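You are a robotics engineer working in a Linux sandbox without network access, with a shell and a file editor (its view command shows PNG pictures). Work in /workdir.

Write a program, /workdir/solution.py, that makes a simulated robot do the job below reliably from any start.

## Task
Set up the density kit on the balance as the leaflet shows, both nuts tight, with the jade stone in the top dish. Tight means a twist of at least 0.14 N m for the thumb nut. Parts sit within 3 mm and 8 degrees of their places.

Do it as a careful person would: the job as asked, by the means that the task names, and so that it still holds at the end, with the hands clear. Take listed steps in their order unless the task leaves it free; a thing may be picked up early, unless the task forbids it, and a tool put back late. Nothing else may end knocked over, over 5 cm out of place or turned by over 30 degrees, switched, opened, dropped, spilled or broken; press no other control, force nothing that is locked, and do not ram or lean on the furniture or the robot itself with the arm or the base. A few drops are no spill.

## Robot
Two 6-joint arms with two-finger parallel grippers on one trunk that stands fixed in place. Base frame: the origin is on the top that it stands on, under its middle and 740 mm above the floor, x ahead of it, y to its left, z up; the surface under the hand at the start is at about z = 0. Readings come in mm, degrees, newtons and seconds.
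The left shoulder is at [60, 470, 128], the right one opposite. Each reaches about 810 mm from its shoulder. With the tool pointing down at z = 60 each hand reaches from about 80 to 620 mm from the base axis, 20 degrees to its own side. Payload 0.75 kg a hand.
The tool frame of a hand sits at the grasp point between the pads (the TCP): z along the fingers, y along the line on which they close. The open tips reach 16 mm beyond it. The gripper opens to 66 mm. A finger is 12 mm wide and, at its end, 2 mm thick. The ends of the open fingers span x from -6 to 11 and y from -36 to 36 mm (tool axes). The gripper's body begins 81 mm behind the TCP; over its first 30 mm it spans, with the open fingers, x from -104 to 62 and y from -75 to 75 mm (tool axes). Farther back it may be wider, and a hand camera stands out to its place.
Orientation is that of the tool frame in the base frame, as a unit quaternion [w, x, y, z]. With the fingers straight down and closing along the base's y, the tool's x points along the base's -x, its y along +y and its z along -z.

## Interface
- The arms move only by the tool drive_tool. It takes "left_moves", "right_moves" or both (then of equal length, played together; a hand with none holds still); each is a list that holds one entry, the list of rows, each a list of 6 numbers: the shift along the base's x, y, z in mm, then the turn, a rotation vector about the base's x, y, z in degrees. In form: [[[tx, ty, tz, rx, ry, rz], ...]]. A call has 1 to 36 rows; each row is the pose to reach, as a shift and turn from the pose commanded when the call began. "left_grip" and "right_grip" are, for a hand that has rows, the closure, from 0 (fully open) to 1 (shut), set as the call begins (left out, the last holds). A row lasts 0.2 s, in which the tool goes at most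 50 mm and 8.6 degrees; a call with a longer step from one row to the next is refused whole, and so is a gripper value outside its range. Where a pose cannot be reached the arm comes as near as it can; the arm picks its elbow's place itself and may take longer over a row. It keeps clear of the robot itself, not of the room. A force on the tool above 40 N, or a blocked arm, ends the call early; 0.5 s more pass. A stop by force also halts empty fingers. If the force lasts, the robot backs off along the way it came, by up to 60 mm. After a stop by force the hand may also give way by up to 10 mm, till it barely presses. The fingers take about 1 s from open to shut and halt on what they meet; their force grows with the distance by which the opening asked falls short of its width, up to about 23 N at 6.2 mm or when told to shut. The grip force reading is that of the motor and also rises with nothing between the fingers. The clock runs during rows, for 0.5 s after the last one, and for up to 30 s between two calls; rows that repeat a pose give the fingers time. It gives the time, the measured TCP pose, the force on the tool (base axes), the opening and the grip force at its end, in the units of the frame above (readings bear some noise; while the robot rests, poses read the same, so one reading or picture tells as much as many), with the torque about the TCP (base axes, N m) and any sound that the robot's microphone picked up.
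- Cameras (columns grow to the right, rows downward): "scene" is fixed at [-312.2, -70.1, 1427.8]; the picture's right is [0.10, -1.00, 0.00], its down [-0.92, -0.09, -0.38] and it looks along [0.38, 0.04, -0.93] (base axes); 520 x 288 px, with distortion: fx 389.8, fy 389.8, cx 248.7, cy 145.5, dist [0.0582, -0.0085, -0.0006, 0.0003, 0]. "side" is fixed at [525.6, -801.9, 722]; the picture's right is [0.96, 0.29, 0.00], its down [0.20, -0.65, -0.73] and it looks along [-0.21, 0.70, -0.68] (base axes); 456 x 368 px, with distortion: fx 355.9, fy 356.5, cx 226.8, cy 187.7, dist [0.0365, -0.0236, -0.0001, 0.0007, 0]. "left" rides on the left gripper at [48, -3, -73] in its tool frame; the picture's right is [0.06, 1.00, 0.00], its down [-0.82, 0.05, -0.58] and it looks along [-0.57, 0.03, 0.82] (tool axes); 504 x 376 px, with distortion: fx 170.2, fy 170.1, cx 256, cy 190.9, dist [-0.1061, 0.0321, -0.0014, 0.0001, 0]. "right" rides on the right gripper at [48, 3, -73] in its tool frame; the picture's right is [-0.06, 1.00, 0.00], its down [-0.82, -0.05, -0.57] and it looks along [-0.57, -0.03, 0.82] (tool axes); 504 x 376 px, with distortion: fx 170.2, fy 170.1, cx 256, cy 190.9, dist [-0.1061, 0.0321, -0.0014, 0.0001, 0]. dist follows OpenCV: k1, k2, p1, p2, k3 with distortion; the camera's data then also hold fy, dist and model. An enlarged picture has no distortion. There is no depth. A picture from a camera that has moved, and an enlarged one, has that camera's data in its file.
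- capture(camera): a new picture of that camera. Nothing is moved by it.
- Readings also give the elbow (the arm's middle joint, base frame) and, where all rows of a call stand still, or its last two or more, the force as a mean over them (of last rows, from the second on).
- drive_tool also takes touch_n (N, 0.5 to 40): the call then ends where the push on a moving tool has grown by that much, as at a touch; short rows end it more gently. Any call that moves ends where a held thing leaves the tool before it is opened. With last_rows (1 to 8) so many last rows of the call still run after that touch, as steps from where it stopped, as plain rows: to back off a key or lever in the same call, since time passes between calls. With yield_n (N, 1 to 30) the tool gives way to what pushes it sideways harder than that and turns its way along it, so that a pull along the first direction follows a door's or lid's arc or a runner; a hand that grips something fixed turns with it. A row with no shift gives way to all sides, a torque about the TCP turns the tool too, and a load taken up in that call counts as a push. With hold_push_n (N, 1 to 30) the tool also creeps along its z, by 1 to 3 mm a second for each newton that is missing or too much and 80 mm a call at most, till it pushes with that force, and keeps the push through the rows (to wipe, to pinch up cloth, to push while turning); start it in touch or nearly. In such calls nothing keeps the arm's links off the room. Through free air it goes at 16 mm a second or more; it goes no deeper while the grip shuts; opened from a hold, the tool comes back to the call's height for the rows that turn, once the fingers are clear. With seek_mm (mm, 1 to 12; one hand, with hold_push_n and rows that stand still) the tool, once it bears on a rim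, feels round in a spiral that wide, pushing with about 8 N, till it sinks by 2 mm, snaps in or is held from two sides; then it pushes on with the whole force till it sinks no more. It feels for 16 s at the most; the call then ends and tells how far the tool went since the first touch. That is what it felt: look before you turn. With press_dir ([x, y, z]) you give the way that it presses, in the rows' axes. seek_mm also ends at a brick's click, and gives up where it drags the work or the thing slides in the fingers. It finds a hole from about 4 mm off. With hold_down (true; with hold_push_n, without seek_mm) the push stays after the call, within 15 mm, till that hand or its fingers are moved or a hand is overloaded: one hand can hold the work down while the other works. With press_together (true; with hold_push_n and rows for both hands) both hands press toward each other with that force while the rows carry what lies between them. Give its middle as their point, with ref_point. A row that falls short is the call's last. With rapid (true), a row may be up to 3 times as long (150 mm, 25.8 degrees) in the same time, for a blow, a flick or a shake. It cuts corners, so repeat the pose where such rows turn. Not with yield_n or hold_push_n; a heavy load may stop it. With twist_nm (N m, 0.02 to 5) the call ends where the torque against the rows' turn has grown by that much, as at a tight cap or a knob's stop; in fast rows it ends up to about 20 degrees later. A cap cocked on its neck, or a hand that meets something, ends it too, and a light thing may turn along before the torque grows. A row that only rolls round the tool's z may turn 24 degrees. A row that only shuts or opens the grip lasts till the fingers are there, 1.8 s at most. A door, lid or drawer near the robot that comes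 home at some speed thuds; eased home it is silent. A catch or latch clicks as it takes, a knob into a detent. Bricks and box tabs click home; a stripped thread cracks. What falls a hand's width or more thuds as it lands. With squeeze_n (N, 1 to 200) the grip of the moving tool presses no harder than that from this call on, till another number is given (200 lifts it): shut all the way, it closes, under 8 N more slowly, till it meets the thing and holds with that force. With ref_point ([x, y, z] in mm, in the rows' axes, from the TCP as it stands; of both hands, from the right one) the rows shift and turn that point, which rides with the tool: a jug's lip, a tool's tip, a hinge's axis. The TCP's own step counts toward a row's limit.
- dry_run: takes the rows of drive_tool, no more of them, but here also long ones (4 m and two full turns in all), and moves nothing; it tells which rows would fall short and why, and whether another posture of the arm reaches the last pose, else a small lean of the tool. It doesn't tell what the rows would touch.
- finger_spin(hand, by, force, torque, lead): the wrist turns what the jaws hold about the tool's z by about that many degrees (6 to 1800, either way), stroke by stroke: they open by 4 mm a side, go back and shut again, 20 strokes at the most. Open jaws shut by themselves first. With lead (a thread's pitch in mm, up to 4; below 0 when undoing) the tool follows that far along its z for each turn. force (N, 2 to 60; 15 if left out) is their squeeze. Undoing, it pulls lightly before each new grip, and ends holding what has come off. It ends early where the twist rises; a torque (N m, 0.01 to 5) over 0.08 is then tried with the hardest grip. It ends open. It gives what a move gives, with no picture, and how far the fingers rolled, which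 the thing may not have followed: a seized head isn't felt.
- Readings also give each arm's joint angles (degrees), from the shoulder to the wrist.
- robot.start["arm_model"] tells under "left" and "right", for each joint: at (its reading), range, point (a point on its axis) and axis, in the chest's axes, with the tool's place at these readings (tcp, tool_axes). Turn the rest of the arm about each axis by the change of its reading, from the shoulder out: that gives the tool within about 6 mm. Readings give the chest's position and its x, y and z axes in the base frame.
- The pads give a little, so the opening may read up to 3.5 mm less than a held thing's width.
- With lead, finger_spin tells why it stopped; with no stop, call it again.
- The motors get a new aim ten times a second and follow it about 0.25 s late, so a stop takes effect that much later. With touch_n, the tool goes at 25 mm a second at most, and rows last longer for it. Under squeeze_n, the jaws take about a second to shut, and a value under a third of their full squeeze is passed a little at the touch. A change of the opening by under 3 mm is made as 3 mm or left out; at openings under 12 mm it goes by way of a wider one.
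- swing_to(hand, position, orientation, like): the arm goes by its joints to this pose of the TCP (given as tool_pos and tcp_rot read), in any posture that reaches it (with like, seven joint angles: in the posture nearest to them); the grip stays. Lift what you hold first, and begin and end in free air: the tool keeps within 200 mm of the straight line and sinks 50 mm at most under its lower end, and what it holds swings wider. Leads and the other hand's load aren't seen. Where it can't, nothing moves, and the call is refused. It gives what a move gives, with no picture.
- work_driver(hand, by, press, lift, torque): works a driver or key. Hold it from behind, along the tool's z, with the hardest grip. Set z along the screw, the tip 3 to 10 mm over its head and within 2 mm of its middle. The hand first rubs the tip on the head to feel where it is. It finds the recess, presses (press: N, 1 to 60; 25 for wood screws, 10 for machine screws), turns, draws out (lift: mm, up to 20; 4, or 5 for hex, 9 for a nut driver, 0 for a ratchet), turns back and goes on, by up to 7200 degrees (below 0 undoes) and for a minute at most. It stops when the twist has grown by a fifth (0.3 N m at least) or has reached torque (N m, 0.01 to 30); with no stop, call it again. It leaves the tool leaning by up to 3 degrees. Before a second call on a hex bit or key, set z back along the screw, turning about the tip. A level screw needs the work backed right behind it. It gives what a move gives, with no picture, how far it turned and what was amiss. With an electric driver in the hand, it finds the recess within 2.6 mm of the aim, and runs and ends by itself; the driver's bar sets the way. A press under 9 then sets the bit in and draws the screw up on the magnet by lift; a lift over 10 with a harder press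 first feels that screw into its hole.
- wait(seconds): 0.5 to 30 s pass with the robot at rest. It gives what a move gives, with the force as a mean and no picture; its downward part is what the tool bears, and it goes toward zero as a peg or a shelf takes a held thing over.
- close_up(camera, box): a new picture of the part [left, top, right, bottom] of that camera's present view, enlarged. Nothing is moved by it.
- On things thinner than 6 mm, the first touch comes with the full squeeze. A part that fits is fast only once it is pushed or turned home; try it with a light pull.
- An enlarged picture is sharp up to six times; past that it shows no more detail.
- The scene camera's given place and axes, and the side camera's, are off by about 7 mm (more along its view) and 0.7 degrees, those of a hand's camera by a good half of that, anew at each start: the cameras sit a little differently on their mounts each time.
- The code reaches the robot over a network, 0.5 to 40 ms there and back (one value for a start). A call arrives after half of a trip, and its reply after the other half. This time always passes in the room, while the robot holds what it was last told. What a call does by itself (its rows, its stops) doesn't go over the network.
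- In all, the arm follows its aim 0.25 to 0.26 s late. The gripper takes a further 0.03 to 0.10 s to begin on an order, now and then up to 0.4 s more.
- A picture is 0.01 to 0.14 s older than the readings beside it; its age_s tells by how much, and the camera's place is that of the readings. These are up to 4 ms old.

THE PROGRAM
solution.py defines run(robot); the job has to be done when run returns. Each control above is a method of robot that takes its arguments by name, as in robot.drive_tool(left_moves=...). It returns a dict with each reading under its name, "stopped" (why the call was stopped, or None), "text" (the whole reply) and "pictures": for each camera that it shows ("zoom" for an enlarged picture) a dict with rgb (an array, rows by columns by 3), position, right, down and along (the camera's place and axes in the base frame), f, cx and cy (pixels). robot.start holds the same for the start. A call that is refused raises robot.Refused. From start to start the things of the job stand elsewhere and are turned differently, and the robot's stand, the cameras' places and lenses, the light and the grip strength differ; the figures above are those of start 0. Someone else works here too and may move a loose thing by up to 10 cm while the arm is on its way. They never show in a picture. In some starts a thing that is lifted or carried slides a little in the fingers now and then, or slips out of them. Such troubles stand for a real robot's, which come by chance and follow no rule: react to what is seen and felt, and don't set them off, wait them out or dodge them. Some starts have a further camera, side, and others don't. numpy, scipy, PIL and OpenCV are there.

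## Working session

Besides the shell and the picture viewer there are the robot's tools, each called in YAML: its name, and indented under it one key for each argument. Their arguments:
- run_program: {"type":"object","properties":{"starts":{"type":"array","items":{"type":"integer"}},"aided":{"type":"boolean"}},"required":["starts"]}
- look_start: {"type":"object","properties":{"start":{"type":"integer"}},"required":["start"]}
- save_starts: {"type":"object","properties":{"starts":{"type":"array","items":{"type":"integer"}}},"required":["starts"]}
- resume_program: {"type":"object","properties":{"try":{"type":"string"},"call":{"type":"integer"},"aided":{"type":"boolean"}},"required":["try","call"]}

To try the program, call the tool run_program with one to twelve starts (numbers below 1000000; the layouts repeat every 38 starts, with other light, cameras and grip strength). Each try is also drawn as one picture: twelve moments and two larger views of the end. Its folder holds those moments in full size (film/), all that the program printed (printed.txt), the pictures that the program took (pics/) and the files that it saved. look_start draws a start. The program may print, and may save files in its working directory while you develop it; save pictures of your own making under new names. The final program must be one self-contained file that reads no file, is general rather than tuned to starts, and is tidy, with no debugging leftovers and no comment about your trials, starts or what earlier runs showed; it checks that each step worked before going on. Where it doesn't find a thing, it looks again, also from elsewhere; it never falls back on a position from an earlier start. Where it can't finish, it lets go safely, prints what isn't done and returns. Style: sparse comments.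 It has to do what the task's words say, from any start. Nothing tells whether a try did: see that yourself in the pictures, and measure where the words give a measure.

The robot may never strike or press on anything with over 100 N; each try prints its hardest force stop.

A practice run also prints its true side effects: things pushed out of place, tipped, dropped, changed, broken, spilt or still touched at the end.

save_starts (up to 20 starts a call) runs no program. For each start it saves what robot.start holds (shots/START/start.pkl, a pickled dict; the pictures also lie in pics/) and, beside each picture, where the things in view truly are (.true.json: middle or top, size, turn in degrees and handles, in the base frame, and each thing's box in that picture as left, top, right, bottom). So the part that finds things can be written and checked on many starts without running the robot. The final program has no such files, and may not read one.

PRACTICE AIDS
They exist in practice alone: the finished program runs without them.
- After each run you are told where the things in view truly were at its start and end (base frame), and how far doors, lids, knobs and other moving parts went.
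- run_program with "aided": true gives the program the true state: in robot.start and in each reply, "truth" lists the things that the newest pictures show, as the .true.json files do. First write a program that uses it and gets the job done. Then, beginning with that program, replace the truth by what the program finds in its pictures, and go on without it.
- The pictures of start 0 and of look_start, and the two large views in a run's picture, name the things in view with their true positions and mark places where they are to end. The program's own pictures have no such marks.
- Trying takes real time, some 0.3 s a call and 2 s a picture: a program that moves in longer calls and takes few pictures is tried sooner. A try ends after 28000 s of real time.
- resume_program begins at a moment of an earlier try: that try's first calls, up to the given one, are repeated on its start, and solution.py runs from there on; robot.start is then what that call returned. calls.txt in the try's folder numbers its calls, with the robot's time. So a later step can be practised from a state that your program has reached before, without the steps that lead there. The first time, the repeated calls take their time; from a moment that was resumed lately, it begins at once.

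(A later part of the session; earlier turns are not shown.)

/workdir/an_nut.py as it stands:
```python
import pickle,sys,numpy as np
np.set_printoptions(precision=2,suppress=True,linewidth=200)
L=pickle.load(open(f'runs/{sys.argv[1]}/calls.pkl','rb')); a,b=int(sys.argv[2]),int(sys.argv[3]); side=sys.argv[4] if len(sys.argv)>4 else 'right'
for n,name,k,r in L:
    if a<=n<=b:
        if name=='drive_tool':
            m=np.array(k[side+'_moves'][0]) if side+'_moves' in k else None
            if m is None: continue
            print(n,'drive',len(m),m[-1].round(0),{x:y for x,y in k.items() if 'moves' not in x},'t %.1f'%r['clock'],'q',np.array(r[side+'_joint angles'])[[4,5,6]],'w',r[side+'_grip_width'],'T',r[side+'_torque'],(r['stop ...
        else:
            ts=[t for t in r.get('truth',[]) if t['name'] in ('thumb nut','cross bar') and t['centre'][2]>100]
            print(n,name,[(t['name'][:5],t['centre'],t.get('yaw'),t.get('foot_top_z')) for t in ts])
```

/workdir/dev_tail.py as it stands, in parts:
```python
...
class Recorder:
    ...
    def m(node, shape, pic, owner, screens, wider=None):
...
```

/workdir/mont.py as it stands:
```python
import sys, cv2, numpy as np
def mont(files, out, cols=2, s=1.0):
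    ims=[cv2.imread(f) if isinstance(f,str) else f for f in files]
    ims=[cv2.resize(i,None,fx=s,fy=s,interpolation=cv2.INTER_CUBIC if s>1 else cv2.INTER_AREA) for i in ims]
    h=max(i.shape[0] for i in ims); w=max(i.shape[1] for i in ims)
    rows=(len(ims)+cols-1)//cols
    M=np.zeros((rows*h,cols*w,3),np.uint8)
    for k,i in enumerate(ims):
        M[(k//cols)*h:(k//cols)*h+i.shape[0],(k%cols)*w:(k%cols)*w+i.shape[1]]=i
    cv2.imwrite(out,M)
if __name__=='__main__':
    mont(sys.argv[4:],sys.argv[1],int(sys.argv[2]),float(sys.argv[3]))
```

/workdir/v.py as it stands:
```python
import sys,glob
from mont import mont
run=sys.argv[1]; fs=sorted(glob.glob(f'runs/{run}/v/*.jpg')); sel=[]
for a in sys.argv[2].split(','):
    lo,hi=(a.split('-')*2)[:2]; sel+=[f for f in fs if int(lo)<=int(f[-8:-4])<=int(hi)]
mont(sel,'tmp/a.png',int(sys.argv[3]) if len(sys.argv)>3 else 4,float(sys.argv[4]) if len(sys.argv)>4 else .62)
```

```bash
cd /workdir; python3 an_nut.py 011_start4 270 316 | grep -E "close_up|twist" | cut -c1-230; echo; python3 an_nut.py 011_start18 146 290 | grep -E "close_up|twist" | cut -c1-230; cat runs/011_start18/printed.txt | tail -5
```

```text
275 close_up [('cross', [347.0, -40.0, 187.0], 7.0, [182.0, 192.0]), ('thumb', [298.0, -46.0, 200.0], -161.0, [194.0, 207.0])]
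277 drive 22 [   5.    4.    0.    0.    9. -144.] {'twist_nm': 0.22} t 545.6 q [ 2.5 97.3 15.9] w 20.3 T [-0.14, -0.03, 0.04]  []
278 drive 20 [  -1.   -1.  -16.   -2.    7. -141.] {'twist_nm': 0.22} t 550.1 q [  1.1  96.5 157.4] w 20.3 T [0.06, -0.12, 0.02]  []
279 drive 4 [-0. -0. -0. -0.  0. -5.] {'twist_nm': 0.22} t 551.4 q [  0.9  96.5 162.8] w 20.3 T [0.08, -0.04, 0.05]  []
285 close_up [('cross', [346.0, -40.0, 187.0], 5.0, [182.0, 192.0]), ('thumb', [297.0, -44.0, 199.0], -90.0, [193.0, 206.0])]
289 drive 22 [  11.    1.   -0.   -0.    8. -144.] {'twist_nm': 0.22} t 578.2 q [ 2.  98.5 18. ] w 20.6 T [-0.18, 0.01, 0.06]  []
290 drive 20 [  -6.   -2.  -16.   -2.    6. -141.] {'twist_nm': 0.22} t 582.9 q [  1.4  96.6 159.6] w 20.6 T [0.09, -0.02, 0.04]  []
291 drive 4 [-0.  0. -0. -0.  0. -5.] {'twist_nm': 0.22} t 584.2 q [  1.3  96.6 164.6] w 20.6 T [0.16, 0.03, 0.05]  []
297 close_up [('cross', [347.0, -40.0, 187.0], 4.0, [182.0, 192.0]), ('thumb', [297.0, -43.0, 199.0], -20.0, [192.0, 205.0])]
300 drive 22 [  11.    4.   -0.   -1.    7. -144.] {'twist_nm': 0.22} t 608.9 q [ 1.7 99.9 19.2] w 20.5 T [0.05, -0.01, 0.1]  []
301 drive 20 [  -6.   -9.   -2.   -1.    7. -141.] {'twist_nm': 0.22} t 613.9 q [  1.6  97.6 121.8] w 0.0 T [0.19, -0.07, 0.02] stopped in row 15 (right hand): the held thing lef []
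306 close_up [('cross', [337.0, -32.0, 187.0], 6.0, [177.0, 198.0]), ('thumb', [287.0, -36.0, 195.0], 180.0, [187.0, 203.0])]
311 drive 22 [  10.    2.    1.   -1.    7. -144.] {'twist_nm': 0.22} t 635.9 q [   1.   99. -103.] w 0.0 T [0.02, -0.02, 0.0] stopped in row 5 (right hand): the held thing left []
315 close_up [('cross', [339.0, -40.0, 187.0], 6.0, [178.0, 196.0]), ('thumb', [289.0, -45.0, 196.0], 180.0, [189.0, 203.0])]

146 close_up [('cross', [274.0, -100.0, 187.0], -90.0, [182.0, 192.0]), ('thumb', [274.0, -50.0, 203.0], 30.0, [197.0, 210.0])]
147 drive 22 [  11.    7.    8.    3.   13. -143.] {'twist_nm': 0.22} t 193.9 q [  2.7 110.    9.3] w 20.5 T [0.07, 0.01, 0.03]  []
148 drive 20 [  -5.  -12.   -3.    4.   13. -142.] {'twist_nm': 0.22} t 198.5 q [  6.6  78.8 148.9] w 20.5 T [-0.07, 0.08, 0.02]  []
149 drive 5 [-1. -0. -0.  0.  1. -9.] {'twist_nm': 0.22} t 200.0 q [  4.9  77.4 159.2] w 20.5 T [0.21, -0.06, 0.04]  []
150 close_up [('cross', [273.0, -101.0, 187.0], -90.0, [182.0, 193.0]), ('thumb', [274.0, -51.0, 203.0], 96.0, [196.0, 210.0])]
156 close_up [('cross', [274.0, -94.0, 187.0], -90.0, [179.0, 195.0]), ('thumb', [274.0, -43.0, 200.0], 96.0, [193.0, 207.0])]
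160 drive 22 [  12.    7.    3.    3.    9. -144.] {'twist_nm': 0.22} t 227.7 q [  2.2 114.7  10.3] w 20.5 T [-0.29, 0.0, 0.04]  []
161 drive 20 [  -5.  -11.   -2.    3.    9. -142.] {'twist_nm': 0.22} t 232.2 q [  5.2  81.7 150.1] w 20.5 T [-0.04, 0.02, 0.05]  []
162 drive 5 [-1. -0. -0.  0.  1. -9.] {'twist_nm': 0.22} t 233.7 q [  3.6  80.7 160.3] w 20.5 T [0.21, -0.09, 0.0]  []
168 close_up [('cross', [274.0, -94.0, 187.0], -90.0, [179.0, 195.0]), ('thumb', [275.0, -43.0, 200.0], 158.0, [193.0, 207.0])]
171 drive 22 [  13.    7.    3.    2.    7. -144.] {'twist_nm': 0.22} t 255.9 q [  2.1 116.7  10.1] w 20.7 T [-0.12, 0.08, 0.03]  []
172 drive 20 [  -6.  -12.   -2.    3.    7. -142.] {'twist_nm': 0.22} t 260.6 q [  4.8  82.5 150.5] w 20.7 T [-0.03, 0.02, 0.05]  []
173 drive 5 [-1. -0. -0.  0.  1. -9.] {'twist_nm': 0.22} t 262.1 q [  3.3  81.8 160.4] w 20.7 T [-0.06, 0.07, 0.08]  []
179 close_up [('cross', [275.0, -93.0, 187.0], -90.0, [179.0, 195.0]), ('thumb', [276.0, -43.0, 199.0], -138.0, [192.0, 206.0])]
181 drive 22 [  12.    7.    2.    2.    7. -144.] {'twist_nm': 0.22} t 283.8 q [  2.3 116.8  10.2] w 20.7 T [0.09, -0.07, 0.01]  []
182 drive 20 [  -7.  -11.   -2.    2.    7. -142.] {'twist_nm': 0.22} t 288.4 q [  5.   82.6 150.7] w 20.7 T [-0.06, 0.05, 0.04]  []
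183 drive 5 [-1.  0. -0.  0.  1. -9.] {'twist_nm': 0.22} t 289.9 q [  3.4  81.5 160.9] w 20.7 T [-0.12, 0.04, 0.04]  []
189 close_up [('cross', [274.0, -93.0, 187.0], -90.0, [179.0, 196.0]), ('thumb', [275.0, -42.0, 198.0], -72.0, [191.0, 205.0])]
191 drive 22 [   8.    9.    2.    3.    6. -144.] {'twist_nm': 0.22} t 309.0 q [  1.4 116.3  10.8] w 20.7 T [-0.01, 0.08, 0.04]  []
192 drive 20 [  -3.  -12.   -2.    3.    6. -142.] {'twist_nm': 0.22} t 313.6 q [  4.9  83.8 150.9] w 20.7 T [0.01, 0.04, 0.08]  []
193 drive 5 [-1. -0. -0.  0.  0. -9.] {'twist_nm': 0.22} t 315.1 q [  3.1  82.9 161.5] w 20.7 T [0.05, 0.11, 0.06]  []
199 close_up [('cross', [275.0, -93.0, 187.0], -91.0, [179.0, 195.0]), ('thumb', [276.0, -43.0, 198.0], -6.0, [191.0, 205.0])]
202 drive 22 [  13.    7.    3.    2.    7. -144.] {'twist_nm': 0.22} t 340.2 q [  2.4 115.1  10.7] w 20.5 T [0.05, -0.01, 0.01]  []
203 drive 20 [  -6.  -12.   -2.    2.    7. -142.] {'twist_nm': 0.22} t 344.7 q [  5.   82.9 151. ] w 20.5 T [-0.08, 0.03, 0.05]  []
204 drive 5 [-1. -0. -0.  0.  1. -9.] {'twist_nm': 0.22} t 346.2 q [  3.4  82.  161.2] w 20.5 T [-0.06, 0.1, 0.07]  []
210 close_up [('cross', [275.0, -93.0, 187.0], -90.0, [179.0, 196.0]), ('thumb', [276.0, -43.0, 197.0], 62.0, [190.0, 204.0])]
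212 drive 22 [  13.    8.    2.    2.    6. -144.] {'twist_nm': 0.22} t 369.5 q [  1.9 117.3  10.4] w 20.5 T [-0.22, 0.1, 0.03]  []
213 drive 20 [  -8.  -13.   -2.    2.    7. -142.] {'twist_nm': 0.22} t 374.0 q [  5.5  82.9 150.4] w 20.5 T [-0.13, 0.03, 0.09]  []
214 drive 5 [-1.  0. -0.  0.  0. -9.] {'twist_nm': 0.22} t 375.5 q [  4.   81.8 160.5] w 20.5 T [-0.15, 0.08, 0.06]  []
220 close_up [('cross', [275.0, -94.0, 187.0], -91.0, [180.0, 195.0]), ('thumb', [276.0, -44.0, 197.0], 126.0, [190.0, 204.0])]
223 drive 22 [  13.    7.    2.    2.    9. -144.] {'twist_nm': 0.22} t 400.8 q [  2.7 113.9  10.2] w 20.5 T [-0.23, -0.03, 0.32]  []
224 drive 20 [  -6.  -12.   -2.    3.    8. -142.] {'twist_nm': 0.22} t 403.3 q [  9.2 102.4  65. ] w 0.0 T [0.14, -0.04, -0.04] stopped in row 8 (right hand): the held thing left []
229 close_up [('cross', [277.0, -92.0, 187.0], -90.0, [178.0, 196.0]), ('thumb', [277.0, -42.0, 196.0], 11.0, [188.0, 203.0])]
233 drive 22 [  13.    7.    2.    0.    7. -144.] {'twist_nm': 0.22} t 424.1 q [  3.  116.9   9.1] w 19.8 T [-0.19, -0.07, 0.18]  []
234 drive 20 [  -7.  -13.   -2.    1.    6. -142.] {'twist_nm': 0.22} t 425.7 q [  6.2 113.5  27.9] w 0.0 T [-0.17, 0.0, -0.04] stopped in row 3 (right hand): the held thing left []
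239 close_up [('cross', [278.0, -92.0, 187.0], -90.0, [178.0, 197.0]), ('thumb', [279.0, -41.0, 196.0], 6.0, [188.0, 203.0])]
244 drive 22 [  13.    7.    4.   -2.    5. -144.] {'twist_nm': 0.22} t 450.2 q [  3.1 120.3   9.4] w 19.6 T [-0.05, -0.05, 0.18]  []
245 drive 20 [  -6.  -12.   -2.   -1.    5. -143.] {'twist_nm': 0.22} t 451.4 q [  5.4 119.2  20. ] w 0.0 T [0.14, -0.04, -0.01] stopped in row 3 (right hand): the held thing left []
250 close_up [('cross', [274.0, -93.0, 187.0], -90.0, [179.0, 196.0]), ('thumb', [275.0, -42.0, 196.0], 6.0, [189.0, 203.0])]
253 drive 22 [  12.    8.    2.    3.    7. -144.] {'twist_nm': 0.22} t 471.2 q [ -0.5 115.4  -2.2] w 0.0 T [-0.18, 0.0, -0.05] stopped in row 21 (right hand): the held thing lef []
257 close_up [('cross', [274.0, -92.0, 187.0], -90.0, [178.0, 196.0]), ('thumb', [275.0, -42.0, 196.0], 5.0, [189.0, 203.0])]
263 drive 22 [  15.    7.    3.    4.    5. -145.] {'twist_nm': 0.22} t 497.7 q [ -1.7 115.4  -9.5] w 0.0 T [-0.16, 0.0, -0.07] stopped in row 20 (right hand): the held thing lef []
267 close_up [('cross', [274.0, -92.0, 187.0], -90.0, [178.0, 196.0]), ('thumb', [274.0, -41.0, 196.0], 4.0, [189.0, 203.0])]
271 drive 22 [  15.    7.    2.    4.    4. -144.] {'twist_nm': 0.22} t 518.6 q [ -3.4 116.8 -13.5] w 0.0 T [-0.17, 0.07, -0.02] stopped in row 19 (right hand): the held thing lef []
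275 close_up [('cross', [278.0, -92.0, 187.0], -90.0, [178.0, 197.0]), ('thumb', [279.0, -41.0, 196.0], 4.0, [188.0, 203.0])]
279 drive 22 [  14.    8.    3.   -1.    5. -144.] {'twist_nm': 0.22} t 541.0 q [  3.  119.6   9.8] w 0.0 T [-0.18, 0.03, -0.01] stopped in row 22 (right hand): the held thing lef []
284 close_up [('cross', [276.0, -92.0, 187.0], -90.0, [178.0, 196.0]), ('thumb', [277.0, -42.0, 196.0], 3.0, [188.0, 203.0])]
```

```bash
cd /workdir; grep -h SOUND runs/011*/log.txt | head; for s in 3; do grep -v "    fit" runs/011_start$s/log.txt | grep -E "^ *[0-9]+ +[0-9]+ " | cut -c1-170 | sed -n '/STEP 8/,$p' | head -50; done; for s in 12 19; do echo; cat runs/011_start$s/log.txt | grep -E "^ *[0-9]+ +[0-9]+ " | cut -c1-170 | sed -n '/STEP 8/,$p' | head -40; done
```

```text
 103   229 === STEP 8 bar
 103   232 pick left bar tilt 10 q [-29. -18. 154.  10.  37. -46.]
 108   255 settle> True [-0.1   0.18  0.03  0.15 -0.14  0.02]
 111   261 settle> True [-0.64  0.6  -0.76 -0.07  0.38 -0.09]
 111   261 close_on [0.58 0.7  0.68 0.02 0.39 0.09]
 112   263 close_on> width 31.1
 114   269 put_down [540. 360.   0.]
 117   282 settle> True [-0.59  0.1  -0.43  0.02  0.31 -0.02]
 118   285 lower> to -2.5 [ 0.18 -0.18 -1.48 -0.29  0.05  0.1 ] sd [1.35 1.49 1.41] F [2.4, -1.2, 9.9]
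 121   296 pick left bar tilt 50 q [  6.  52.  62. -43.  93. 125.]
 127   320 settle> True [-0.89  0.27 -0.05 -0.01  0.22  0.07]
 130   326 settle> True [-0.04  0.01  0.11 -0.03 -0.25  0.18]
 130   326 close_on [-0.1  -0.11 -0.06 -0.29  0.06  0.07]
 131   328 close_on> width 31.1
 133   334 insert left bar q [-79.  39.  50.  49.  80. -80.]
 136   359 see_seat> (True, True) [ 0.24 -0.29 41.7  -0.01  0.04  0.04] sd [0.55 0.26 0.57] F [-2.0, 11.8, -3.1]
 137   360 see_seat> (True, True) [ 0.37 -0.39 41.46 -0.04  0.04 -0.02] sd [0.39 0.19 0.42] F [-2.0, 11.8, -3.1]
 139   369 see_seat> (True, True) [ -3.11   4.9   54.91 -78.96  -0.27  67.34] sd [0.57 0.51 0.37] F [-2.2, 13.1, -5.2]
 141   375 see_seat> (True, True) [ -1.31   1.1   21.08 -75.41  -0.95  67.23] sd [0.48 0.39 0.3 ] F [3.3, -16.5, 3.9]
 143   383 see_seat> (True, True) [ -0.51  -0.3   22.23 -75.72   0.27  66.1 ] sd [0.46 0.38 0.3 ] F [3.5, -16.1, 2.6]
 145   389 see_seat> (True, True) [  0.76   0.19  21.88 -75.64   1.11  65.15] sd [0.45 0.36 0.29] F [-0.2, -7.7, 0.1]
 147   395 see_seat> (True, True) [  0.4   -0.26  23.34 -75.76   1.89  64.61] sd [0.44 0.35 0.28] F [1.0, -5.0, -1.6]
 149   402 see_seat> (True, True) [  0.03  -0.17  23.53 -75.65   2.43  63.92] sd [0.43 0.34 0.28] F [1.8, -12.4, 2.0]
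 151   408 see_seat> (True, True) [ -0.2    0.15  21.99 -75.48   3.23  63.14] sd [0.44 0.34 0.28] F [0.4, -1.2, -2.6]
 153   413 see_seat> (True, True) [  0.1   -1.34  22.06 -75.59   3.94  63.01] sd [0.42 0.32 0.26] F [1.1, -4.9, 2.7]
 155   420 see_seat> (True, True) [  1.59  -0.39  16.99 -75.23   4.66  62.4 ] sd [0.41 0.32 0.26] F [0.4, -7.2, 3.8]
 158   448 see_seat> (True, True) [  1.44  -0.42  20.76 -75.98   5.11  60.42] sd [0.47 0.36 0.29] F [2.0, -14.5, 2.3]
 158   448 sink> 20.8
 160   455 see_seat> (True, True) [  2.16  -0.6   23.79 -76.31   4.48  60.09] sd [0.43 0.33 0.26] F [0.4, -3.9, 1.6]
 162   461 see_seat> (True, True) [  0.43  -0.49  21.49 -75.95   5.01  59.45] sd [0.42 0.32 0.25] F [-0.6, -0.3, 1.1]
 164   467 see_seat> (True, True) [ -0.04  -0.99  21.75 -76.08   5.71  58.77] sd [0.42 0.32 0.25] F [0.2, -2.8, 2.0]
 166   474 see_seat> (True, True) [  0.47  -0.21  21.66 -76.05   6.3   58.18] sd [0.42 0.31 0.25] F [0.3, -2.2, 1.4]
 168   481 see_seat> (True, True) [  0.63   1.2   20.69 -76.12   7.08  57.66] sd [0.42 0.31 0.25] F [-0.6, -0.6, 0.6]
 170   488 see_seat> (True, True) [ -0.27   0.34  20.72 -76.47   7.82  57.14] sd [0.42 0.31 0.24] F [1.0, -4.5, 3.4]
 172   494 see_seat> (True, True) [ -0.63   1.27  21.77 -76.48   8.28  56.79] sd [0.41 0.3  0.23] F [0.8, -3.7, 2.4]
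 174   501 see_seat> (True, True) [ -0.1    0.2   24.42 -76.96   9.17  56.41] sd [0.41 0.3  0.23] F [0.1, -1.5, 2.9]
 176   507 see_seat> (True, True) [ -1.48   0.37  25.66 -77.34  10.19  56.13] sd [0.41 0.3  0.23] F [-0.8, -0.8, 2.4]
 178   514 see_seat> (True, True) [ -0.58  -0.71  23.86 -77.59  10.65  55.46] sd [0.42 0.3  0.22] F [0.4, -4.0, 2.2]
 180   521 see_seat> (True, True) [  0.63   0.04  23.72 -77.85  11.44  55.08] sd [0.42 0.3  0.22] F [0.7, -2.5, 2.7]
 182   527 see_seat> (True, True) [ -0.57  -0.5   23.79 -77.86  12.12  54.78] sd [0.41 0.29 0.21] F [0.0, -1.2, 2.3]
 184   534 see_seat> (True, True) [ -0.03  -1.73  19.51 -77.89  12.95  54.49] sd [0.41 0.28 0.21] F [-0.7, -1.4, 1.3]
 186   540 see_seat> (True, True) [  1.43   0.84  24.27 -78.44  13.55  54.19] sd [0.4  0.25 0.19] F [0.3, -1.7, 2.7]
 188   547 see_seat> (True, True) [ -0.95  -0.69  22.68 -78.47  14.47  53.73] sd [0.4  0.26 0.19] F [-0.1, -3.1, 2.2]
 190   553 see_seat> (True, True) [  1.29  -0.28  23.91 -79.12  15.19  53.74] sd [0.4  0.26 0.19] F [-0.1, -1.9, 3.1]
 192   560 see_seat> (True, True) [  0.51   1.86  23.62 -79.03  15.84  53.02] sd [0.4  0.24 0.19] F [-1.0, -1.2, 1.8]
 194   566 see_seat> (True, True) [  1.16  -1.6   25.94 -79.9   17.    53.22] sd [0.4  0.25 0.19] F [-0.1, -1.2, 3.7]
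 196   573 see_seat> (True, True) [ -1.33   1.32  24.15 -79.8   17.89  52.62] sd [0.41 0.24 0.19] F [-0.9, 1.1, 2.2]
 198   580 see_seat> (True, True) [ -1.01  -0.56  23.1  -80.03  18.52  52.4 ] sd [0.4  0.23 0.18] F [-0.8, 0.6, 1.9]
 200   586 see_seat> (True, True) [ -0.79  -1.37  23.6  -80.56  19.17  52.06] sd [0.39 0.23 0.17] F [1.1, -1.6, 2.3]
 202   593 see_seat> (True, True) [ -2.08  -0.17  23.76 -80.82  20.11  51.88] sd [0.39 0.22 0.17] F [-0.2, -0.6, 2.9]

 111   230 === STEP 8 bar
 111   231 pick left bar tilt 20 q [-71. -15. 154.  31.  33. -78.]
 114   242     fit bar 0.39 n244 odd 10.7 [ 4.81  8.9  -1.1   0.46  0.43 -0.35]
 114   242 Traceback (most recent call last):
 114   242 END clock 134.1 cpu 8

 112   235 === STEP 8 bar
 112   235 pick left bar tilt 40 q [ -5.  -6. 156. -45.  57. 146.]
 116   266     fit bar 0.78 n288 odd 4.5 [-0.14  1.27 -2.63 -0.17  0.19  0.12]
 118   269     fit bar 0.71 n384 odd 0.4 [ 0.04 -0.46 -0.08 -0.27 -0.02  0.01]
 123   287 settle> False [ -0.08  -0.05  28.78 -10.66 -23.96 -34.55]
 125   289     fit bar 0.71 n412 odd 0.7 [-0.04 -0.37  0.29 -0.15  0.02 -0.15]
 132   306 settle> False [ -2.26  -1.99  93.21 -11.92 -28.9  -43.87]
 132   306 close_on [-61.33  -3.9  -69.51   4.35   2.59  53.63]
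 133   308 Traceback (most recent call last):
 133   308 END clock 171.2 cpu 17
```

```bash
cd /workdir; cat > an_calls.py <<'E'
import pickle,sys,numpy as np
np.set_printoptions(precision=1,suppress=True,linewidth=200)
L=pickle.load(open(f'runs/{sys.argv[1]}/calls.pkl','rb')); a,b=int(sys.argv[2]),int(sys.argv[3])
for n,name,k,r in L:
    if a<=n<=b and name=='drive_tool':
        side='left' if 'left_moves' in k else 'right'; m=np.array(k[side+'_moves'][0])
        extra=[l[:260] for l in r['text'].split('\n') if not l.startswith(('left_','right_','clock','chest','truth')) and 'allow a turn' not in l]
        print(n,side[0],len(m),m[-1].round(0),{x:y for x,y in k.items() if 'moves' not in x},'t %.1f'%r['clock'],'p',np.array(r[side+'_tool_pos']),'q',np.array(r[side+'_joint angles'])[[0,1,3,4,5,6]],extra)
E
python3 an_calls.py 011_start3 131 141; python3 an_calls.py 011_start19 112 126
```

```text
131 l 1 [0. 0. 0. 0. 0. 0.] {'left_grip': 1.0} t 177.2 p [550.3 383.9  16.1] q [  -5.7   51.6   62.1   42.5   92.6 -124. ] []
132 l 9 [ 4.  0. 71.  0. -3. -0.] {} t 179.6 p [550.8 384.4  61.8] q [  -5.7   47.8   60.1   42.6   97.  -119.9] []
134 l 36 [-241. -451.  164.   -6.    3.  107.] {} t 189.8 p [312.9 -66.6 244.8] q [ 79.3  40.4  39.2 -48.5  85.5  74.6] []
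135 l 1 [ 0.  0.  0. -0.  0.  0.] {} t 190.5 p [313.1 -66.6 244.8] q [ 79.3  40.4  39.2 -48.5  85.5  74.6] []
138 l 20 [ -4.   5.   7. -84.   7.  69.] {} t 194.2 p [312.8 -64.6 261. ] q [ 79.3  42.   33.1 -48.3  89.1 175. ] ['left hand out of reach, approached as far as the arm can: row 14 (row 14: joint 6 at its end (1 is at the shoulder); short by 1.0 mm and 8.0 degrees)']
140 l 10 [  3.   0. -12.   1.   0.  -1.] {} t 197.0 p [314.6 -69.6 227.5] q [ 79.1  44.2  34.9 -47.8  88.2 175.2] []
113 l 1 [0. 0. 0. 0. 0. 0.] {'left_grip': 0.24242424242424243} t 126.1 p [352.  -33.8 206. ] q [ 72.6  35.9  50.9 -40.7  79.6  72.9] []
114 l 36 [-153.  377. -119.   10.    3. -117.] {} t 140.4 p [200.3 344.1  93.6] q [   7.8  -20.2  145.3   33.7   72.5 -127.9] []
115 l 5 [-22.  -3. -31.  -4.   4.   2.] {} t 141.5 p [177.5 340.1  69.7] q [   5.2  -17.9  152.2   39.4   69.4 -135.4] ["left hand out of reach, approached as far as the arm can: row 3 (row 3: the arm would meet the robot's body; short by 4.0 mm and 0.0 degrees)"]
117 l 13 [  0.  -1. -24. -12. -24. -33.] {} t 143.4 p [174.1 339.3  69.1] q [   6.2  -17.8  152.2   39.    69.5 -175.3] ['left hand out of reach, approached as far as the arm can: row 6 (row 6: joint 6 at its end (1 is at the shoulder); short by 1.0 mm and 7.0 degrees)']
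119 l 10 [ 1.  0.  0. -0.  0.  0.] {} t 146.0 p [176.8 339.   73.3] q [   6.2  -18.8  151.6   38.7   70.  -175.6] []
120 l 10 [ 0.  1. -1.  0. -0. -0.] {} t 148.5 p [177.4 339.8  73.6] q [   6.3  -18.7  151.3   38.3   70.1 -175.2] []
121 l 10 [ 0.  0. -1.  0. -0. -0.] {} t 151.0 p [177.2 340.3  72.2] q [   6.7  -18.5  151.3   38.    69.8 -175.2] []
122 l 10 [ 0.  0. -1.  0. -0. -0.] {} t 153.6 p [178.2 340.5  72.1] q [   6.8  -18.3  151.1   37.7   69.7 -175.4] []
123 l 10 [-0.  0. -1.  0. -0. -0.] {} t 156.1 p [177.8 340.7  71.7] q [   7.2  -18.6  151.1   37.4   69.4 -175.2] []
124 l 21 [ -1.  -1. -14.   0.   3.   5.] {} t 156.8 p [173.4 340.7  87.8] q [   7.5  -21.9  149.8   36.2   73.7 -175.3] ['left hand out of reach, approached as far as the arm can: row 1 (row 1: joint 6 at its end (1 is at the shoulder); short by 9.0 mm and 3.0 degrees)']
126 l 36 [-0.  0. -5.  0.  1.  1.] {} t 157.8 p [170.4 339.1 109.9] q [   9.3  -26.2  147.3   34.7   78.1 -175.2] ['left hand out of reach, approached as far as the arm can: row 2 (row 2: joint 6 at its end (1 is at the shoulder); short by 19.0 mm and 6.0 degrees)']
```

```bash
cd /workdir; python3 - <<'E'
import pickle,glob,numpy as np
for f in sorted(glob.glob('runs/*/calls.pkl')):
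    for n,name,k,r in pickle.load(open(f,'rb')):
        for l in r.get('text','').split('\n'):
            if 'out of reach' in l and 'joint 6' not in l:
                side=l.split()[0]; print(f[5:-10],n,l[50:200],r.get(side+'_tool_pos'),r.get(side+'_joint angles'))
E
python3 v.py 011_start12 111-114 1 1.2; grep -v "    fit" runs/011_start2/log.txt | grep -E "^ *[0-9]+ +[0-9]+ " | cut -c1-150 | sed -n '/STEP 6/,$p' | head -70
```

```text
011_start19 115 rm can: row 3 (row 3: the arm would meet the robot's body; short by 4.0 mm and 0.0 degrees) [177.5, 340.1, 69.7] [5.2, -17.9, 0.0, 152.2, 39.4, 69.4, -135.4]
 109   234 === STEP 6 post
 109   236 pick right post tilt 0 q [  45.   47.   57.   -0.   76. -139.]
 116   262 settle> True [ 0.33  0.74  2.82  0.89  0.31 -0.07]
 122   278 settle> True [-0.17 -0.53  0.37  0.12  0.11 -0.01]
 122   278 close_on [-0.18  0.54 -0.38  0.13 -0.1   0.01]
 123   280 close_on> width 6.9
 125   286 hand_over [252.54  81.88 225.73]
 138   341 settle> True [ 0.16 -0.    0.03  0.02  0.07  0.16]
 138   341 close_on [ 0.14  0.1   0.02  0.05  0.04 -0.17]
 139   344 close_on> width 6.7
 143   360 insert left post q [-81.  45.  45.  40.  88. -87.]
 146   376 see_seat> (True, True) [ 0.49 -0.65 42.64  0.14 -0.66  0.25] sd [0.22 0.48 0.58] F [-2.0, 10.7, -1.7]
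 147   377 see_seat> (True, True) [ 0.8  -0.87 42.41  0.27 -0.61  0.19] sd [0.16 0.34 0.43] F [-2.0, 10.7, -1.7]
 149   382 see_seat> (True, True) [ 1.77  0.1  22.58  0.1  -0.48 -0.08] sd [0.12 0.34 0.42] F [4.0, -15.3, 2.1]
 151   389 see_seat> (True, True) [-0.5  -0.24 12.55  0.09 -0.14 -0.03] sd [0.11 0.43 0.41] F [3.6, -15.9, 1.8]
 153   396 see_seat> (True, True) [ 1.19 -1.31 15.51 -1.16 -0.48 -0.02] sd [0.1  0.34 0.4 ] F [2.0, -13.8, 2.6]
 155   403 see_seat> (True, True) [-0.16  0.63 13.85  0.1  -0.19 -0.06] sd [0.1  0.42 0.4 ] F [1.0, -9.5, 0.5]
 157   410 see_seat> (True, True) [-1.09 -0.05 13.26 -0.11 -0.37  0.12] sd [0.1  0.48 0.4 ] F [2.3, -16.0, 2.9]
 159   417 see_seat> (True, True) [ 0.03  0.42 14.14 -0.02 -0.48  0.16] sd [0.1  0.51 0.4 ] F [1.8, -15.9, 2.9]
 161   423 see_seat> (True, True) [ 0.26 -1.73 15.92 -1.72 -0.71  0.02] sd [0.1  0.35 0.39] F [1.6, -12.1, 2.5]
 163   430 see_seat> (True, True) [ 0.68 -0.52 14.11 -0.04 -0.42 -0.02] sd [0.1  0.44 0.41] F [2.1, -11.0, -0.3]
 165   437 see_seat> (True, True) [-0.81  1.05 13.75  0.26 -0.12 -0.12] sd [0.1  0.49 0.41] F [1.2, -9.2, 0.2]
 167   443 see_seat> (True, True) [ 0.76  0.34 13.81  0.18 -0.17 -0.05] sd [0.1  0.53 0.42] F [2.1, -15.4, 2.5]
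 169   449 see_seat> (True, True) [ 0.14 -0.9  14.87 -0.47 -0.42  0.17] sd [0.1  0.37 0.41] F [0.3, -6.1, -1.1]
 171   456 see_seat> (True, True) [ 0.56  1.73 13.71  0.19 -0.55  0.11] sd [0.1  0.46 0.42] F [2.8, -16.0, 2.7]
 173   462 see_seat> (True, True) [-0.65  1.88 13.58  0.36 -0.17 -0.1 ] sd [0.1  0.51 0.42] F [3.2, -13.0, 1.1]
 175   468 see_seat> (True, True) [-0.3  -0.22 13.65  0.31 -0.19  0.02] sd [0.1  0.54 0.43] F [3.4, -13.7, 2.0]
 177   475 see_seat> (True, True) [ 0.43 -1.5  12.75  0.23 -0.19 -0.23] sd [0.1  0.56 0.43] F [2.8, -15.9, 1.8]
 179   482 see_seat> (True, True) [ 1.16 -0.78 12.8   0.2  -0.37 -0.06] sd [0.1  0.57 0.44] F [0.7, -15.8, 2.3]
 181   489 see_seat> (True, True) [ 0.78  0.76 16.73  0.79 -0.63  0.03] sd [0.1  0.38 0.43] F [1.1, -10.1, 0.7]
 183   496 see_seat> (True, True) [-0.52 -0.3  13.05  0.26 -0.23  0.02] sd [0.1  0.46 0.44] F [1.4, -15.3, 2.0]
 185   502 see_seat> (True, True) [ 0.64  1.01 13.58  0.13 -0.3  -0.01] sd [0.1  0.51 0.45] F [2.5, -14.4, 2.1]
 187   508 see_seat> (True, True) [-1.02 -0.46 12.71  0.01 -0.19  0.13] sd [0.1  0.54 0.45] F [2.1, -14.5, 2.4]
 189   515 see_seat> (True, True) [ 0.07  0.77 14.97  0.1  -0.45  0.2 ] sd [0.09 0.39 0.45] F [2.4, -12.4, 1.1]
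 191   521 see_seat> (True, True) [ 1.75 -0.68 13.37  0.   -0.32 -0.13] sd [0.1  0.47 0.45] F [1.9, -15.9, 3.1]
 193   528 see_seat> (True, True) [-0.66  0.19 13.56  0.13 -0.25 -0.12] sd [0.09 0.51 0.46] F [1.5, -7.4, -0.2]
 195   534 see_seat> (True, True) [ 0.73  0.57 13.73  0.19 -0.15 -0.05] sd [0.1  0.55 0.47] F [2.9, -13.8, 1.3]
 197   541 see_seat> (True, True) [ 0.03 -0.96 12.16  0.11 -0.01 -0.01] sd [0.1  0.56 0.47] F [1.6, -15.6, 2.0]
 199   547 see_seat> (True, True) [ 0.94  1.09 13.66  0.21 -0.37 -0.02] sd [0.1  0.58 0.47] F [2.8, -13.2, 1.9]
 201   553 see_seat> (True, True) [ 0.07  0.12 13.46  0.02 -0.31  0.13] sd [0.1  0.58 0.48] F [3.0, -15.2, 3.2]
 203   560 see_seat> (True, True) [ 0.05  0.1  13.6   0.06 -0.24  0.18] sd [0.09 0.58 0.48] F [2.8, -14.3, 0.7]
 205   567 see_seat> (True, True) [ 1.69 -1.18 13.02  0.03 -0.42 -0.14] sd [0.1  0.58 0.49] F [2.1, -14.7, 2.3]
 207   573 see_seat> (True, True) [ 0.43 -0.87 12.29 -0.05 -0.29 -0.1 ] sd [0.1  0.59 0.5 ] F [2.9, -16.5, 2.3]
 209   580 see_seat> (True, True) [-0.12  0.56 13.6   0.18 -0.23  0.16] sd [0.1  0.59 0.51] F [2.0, -15.7, 2.1]
 211   586 see_seat> (True, True) [ 0.3   4.39 16.35  1.98 -0.3   0.14] sd [0.09 0.4  0.48] F [2.3, -14.1, 2.2]
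 213   593 see_seat> (True, True) [ 0.74 -1.29 14.31 -0.05 -0.39 -0.19] sd [0.1  0.48 0.49] F [2.1, -11.9, 1.5]
 215   600 see_seat> (True, True) [ 1.39 -2.31 15.05  0.17 -0.16 -0.04] sd [0.1  0.41 0.49] F [1.0, -7.8, 0.2]
 217   607 see_seat> (True, True) [ 0.56 -0.13 13.52 -0.21 -0.25 -0.1 ] sd [0.1  0.48 0.49] F [2.8, -16.1, 2.9]
 219   614 see_seat> (True, True) [-0.41 -1.06 13.46 -0.04 -0.35  0.05] sd [0.1  0.51 0.49] F [2.7, -15.7, 2.5]
 221   621 see_seat> (True, True) [ 1.16 -0.8  14.2  -0.21 -0.05 -0.13] sd [0.1  0.54 0.5 ] F [3.5, -15.6, 1.9]
 223   628 see_seat> (True, True) [ 0.86  1.24 15.67  0.19 -0.31 -0.09] sd [0.09 0.41 0.48] F [1.3, -15.1, 3.5]
 225   635 see_seat> (True, True) [ 1.74  1.28 15.57 -0.07 -0.42  0.12] sd [0.09 0.41 0.47] F [2.9, -15.5, 4.0]
 227   642 see_seat> (True, True) [ 1.22 -0.47 14.72  0.06 -0.31  0.14] sd [0.09 0.4  0.47] F [2.6, -14.9, 3.7]
 229   649 see_seat> (True, True) [-1.75  1.13 15.8  -0.1  -0.74  0.31] sd [0.09 0.41 0.48] F [2.2, -14.5, 2.5]
 229   649 Traceback (most recent call last):
 229   649 END clock 310.8 cpu 20
```

View /workdir/tmp/a.png

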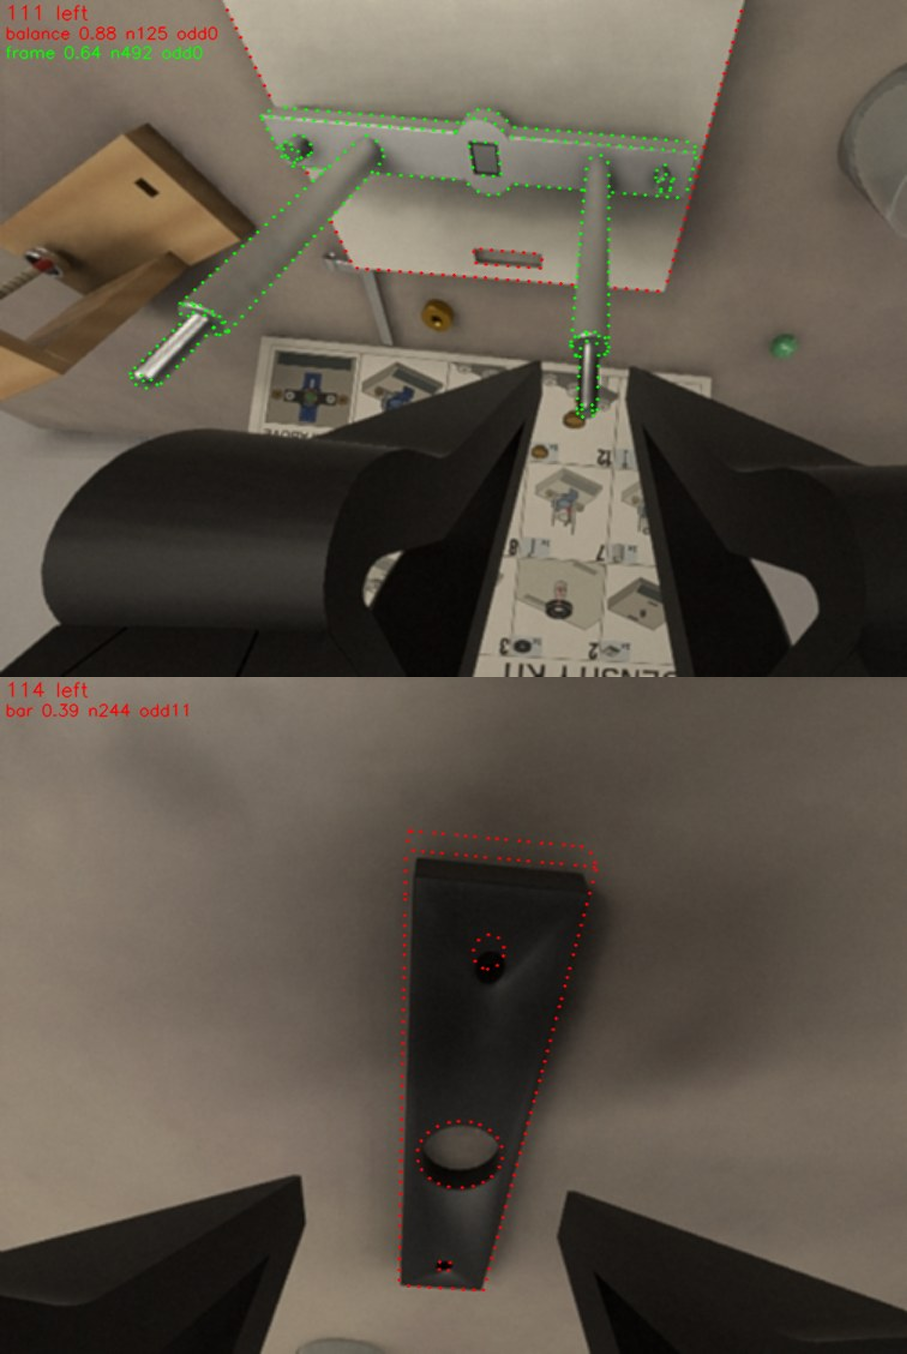

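```bash
cd /workdir; python3 v.py 011_start2 146-155,201-203 2 1.0; grep -E "^ *(147|151|155|201|203) " runs/011_start2/log.txt | cut -c1-150; for s in 6 8 13; do grep -v "    fit" runs/011_start$s/log.txt | grep -E "^ *[0-9]+ +[0-9]+ " | cut -c1-120 | sed -n '/insert.*post/,/CHECKP/p'; done
```

```text
 147   377     fit balance 0.90 n137 odd 0.8 [-0.14 -0.5   0.34 -0.07 -0.08  0.09]
 147   377     fit bridge 0.69 n623 odd 1.1 [-0.16  0.28 -0.04 -0.09 -0.15 -0.01]
 147   377     fit post 0.71 n102 odd 0.9 [ 0.05 -0.32  0.32  0.08 -0.09  0.04]
 147   377 see_seat> (True, True) [ 0.8  -0.87 42.41  0.27 -0.61  0.19] sd [0.16 0.34 0.43] F [-2.0, 10.7, -1.7]
 151   389     fit balance 0.90 n88 odd 0.1 [-0.1   0.01  0.15  0.01 -0.04  0.05]
 151   389     fit bridge 0.67 n665 odd 0.7 [ 0.12  0.04  0.05  0.05 -0.2  -0.03]
 151   389     fit post 0.76 n113 odd 2.5 [ 0.07 -0.8   0.27 -0.05 -0.07  0.06]
 151   389 see_seat> (True, True) [-0.5  -0.24 12.55  0.09 -0.14 -0.03] sd [0.11 0.43 0.41] F [3.6, -15.9, 1.8]
 155   403     fit balance 0.90 n91 odd 0.3 [ 0.13 -0.3   0.03 -0.02 -0.06  0.  ]
 155   403     fit bridge 0.67 n672 odd 0.3 [ 0.1   0.1  -0.09  0.   -0.1   0.03]
 155   403     fit post 0.85 n113 odd 0.5 [ 0.07 -0.3   0.11  0.04 -0.05  0.02]
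 155   403 see_seat> (True, True) [-0.16  0.63 13.85  0.1  -0.19 -0.06] sd [0.1  0.42 0.4 ] F [1.0, -9.5, 0.5]
 201   553     fit balance 0.90 n90 odd 0.1 [-0.13 -0.04  0.01  0.01  0.04  0.02]
 201   553     fit bridge 0.66 n669 odd 0.1 [-0.04  0.06  0.02  0.   -0.04 -0.01]
 201   553     fit post 0.88 n115 odd 0.0 [ 0.   -0.05 -0.01  0.05  0.02  0.  ]
 201   553 see_seat> (True, True) [ 0.07  0.12 13.46  0.02 -0.31  0.13] sd [0.1  0.58 0.48] F [3.0, -15.2, 3.2]
 203   560     fit balance 0.90 n90 odd 0.4 [-0.14 -0.13 -0.2  -0.03  0.04  0.01]
 203   560     fit bridge 0.66 n665 odd 0.2 [-0.04  0.04 -0.18  0.02 -0.03 -0.03]
 203   560     fit post 0.89 n115 odd 0.0 [ 0.   -0.03 -0.01  0.06  0.01  0.  ]
 203   560 see_seat> (True, True) [ 0.05  0.1  13.6   0.06 -0.24  0.18] sd [0.09 0.58 0.48] F [2.8, -14.3, 0.7]
 125   332 insert left post q [-67.  36.  54.  20.  84. 104.]
 127   340 see_seat> (True, True) [ 0.05  1.71 33.13  0.32 -0.49  0.08] sd [0.3  0.28 0.72] F [-5.8, 12.6, 0.4]
 128   341 see_seat> (True, True) [-0.08  1.56 32.96  0.29 -0.38 -0.04] sd [0.2  0.17 0.6 ] F [-5.8, 12.6, 0.4]
 130   346 see_seat> (True, True) [ 0.9  -1.56 20.79 -0.32  0.32 -0.  ] sd [0.16 0.19 0.67] F [2.3, -5.9, 0.1]
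 132   352 see_seat> (None, True) [ 0.28 -1.   13.77 -0.37  0.19  0.26] sd [0.17 0.34 0.62] F [5.0, -11.2, 2.7]
 134   358 see_seat> (None, True) [-0.14  0.25 12.82  0.05  0.08 -0.2 ] sd [0.17 0.45 0.59] F [4.9, -12.3, 3.3]
 136   364 see_seat> (None, True) [ 0.16 -0.01 10.61 -0.1   0.16  0.13] sd [0.18 0.53 0.59] F [5.1, -13.2, 1.9]
 139   372 see_seat> (None, True) [ 0.35 -0.15 -2.06 -0.35  0.13  0.09] sd [0.19 0.61 0.63] F [1.2, -3.9, 4.4]
 139   372 sink> -2.1
 143   381 CHECKPOINT 2 call 143
 128   311 insert left post q [-56.  36.  56. -13.  61.  27.]
 130   322 see_seat> (True, True) [-1.93 -2.47 37.07 -0.39 -0.02  0.05] sd [0.24 0.42 0.6 ] F [-3.7, 6.1, -0.4]
 131   324 see_seat> (True, True) [-1.86 -3.78 37.06 -1.22  0.   -0.07] sd [0.15 0.27 0.44] F [-3.7, 6.1, -0.4]
 133   329 see_seat> (True, True) [ 1.3   2.36 18.6   1.1  -0.06  0.06] sd [0.12 0.27 0.44] F [6.6, -10.8, 1.7]
 135   336 see_seat> (True, True) [-0.02  0.07 10.61  0.36 -0.16  0.  ] sd [0.1  0.36 0.41] F [0.2, -1.7, 3.0]
 138   343 see_seat> (True, True) [-0.19 -0.07 -1.45 -0.14  0.09  0.17] sd [0.1  0.44 0.41] F [3.6, -6.0, 2.3]
 138   343 sink> -1.4
 142   351 CHECKPOINT 2 call 142
 132   327 insert left post q [-77.  40.  55.  40.  76. -79.]
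 135   341 see_seat> (True, True) [-0.38  2.44 39.9   0.01  0.06 -0.03] sd [0.24 0.48 0.6 ] F [-2.0, 13.9, -4.1]
 136   342 see_seat> (True, True) [-0.16  2.55 40.15 -0.3   0.2  -0.11] sd [0.16 0.33 0.44] F [-2.0, 13.9, -4.1]
 138   347 see_seat> (True, True) [-0.65  0.18 17.86 -0.14  0.17 -0.01] sd [0.11 0.33 0.41] F [3.0, -13.8, 2.6]
 140   355 see_seat> (True, True) [-0.14  1.97  8.48  0.3  -0.08  0.17] sd [0.11 0.42 0.39] F [0.7, -3.4, 2.8]
 143   363 see_seat> (True, True) [-0.34  0.74 -1.09 -0.02 -0.14  0.1 ] sd [0.11 0.48 0.39] F [1.4, -3.7, 5.7]
 143   363 sink> -1.1
 147   371 CHECKPOINT 2 call 147
```

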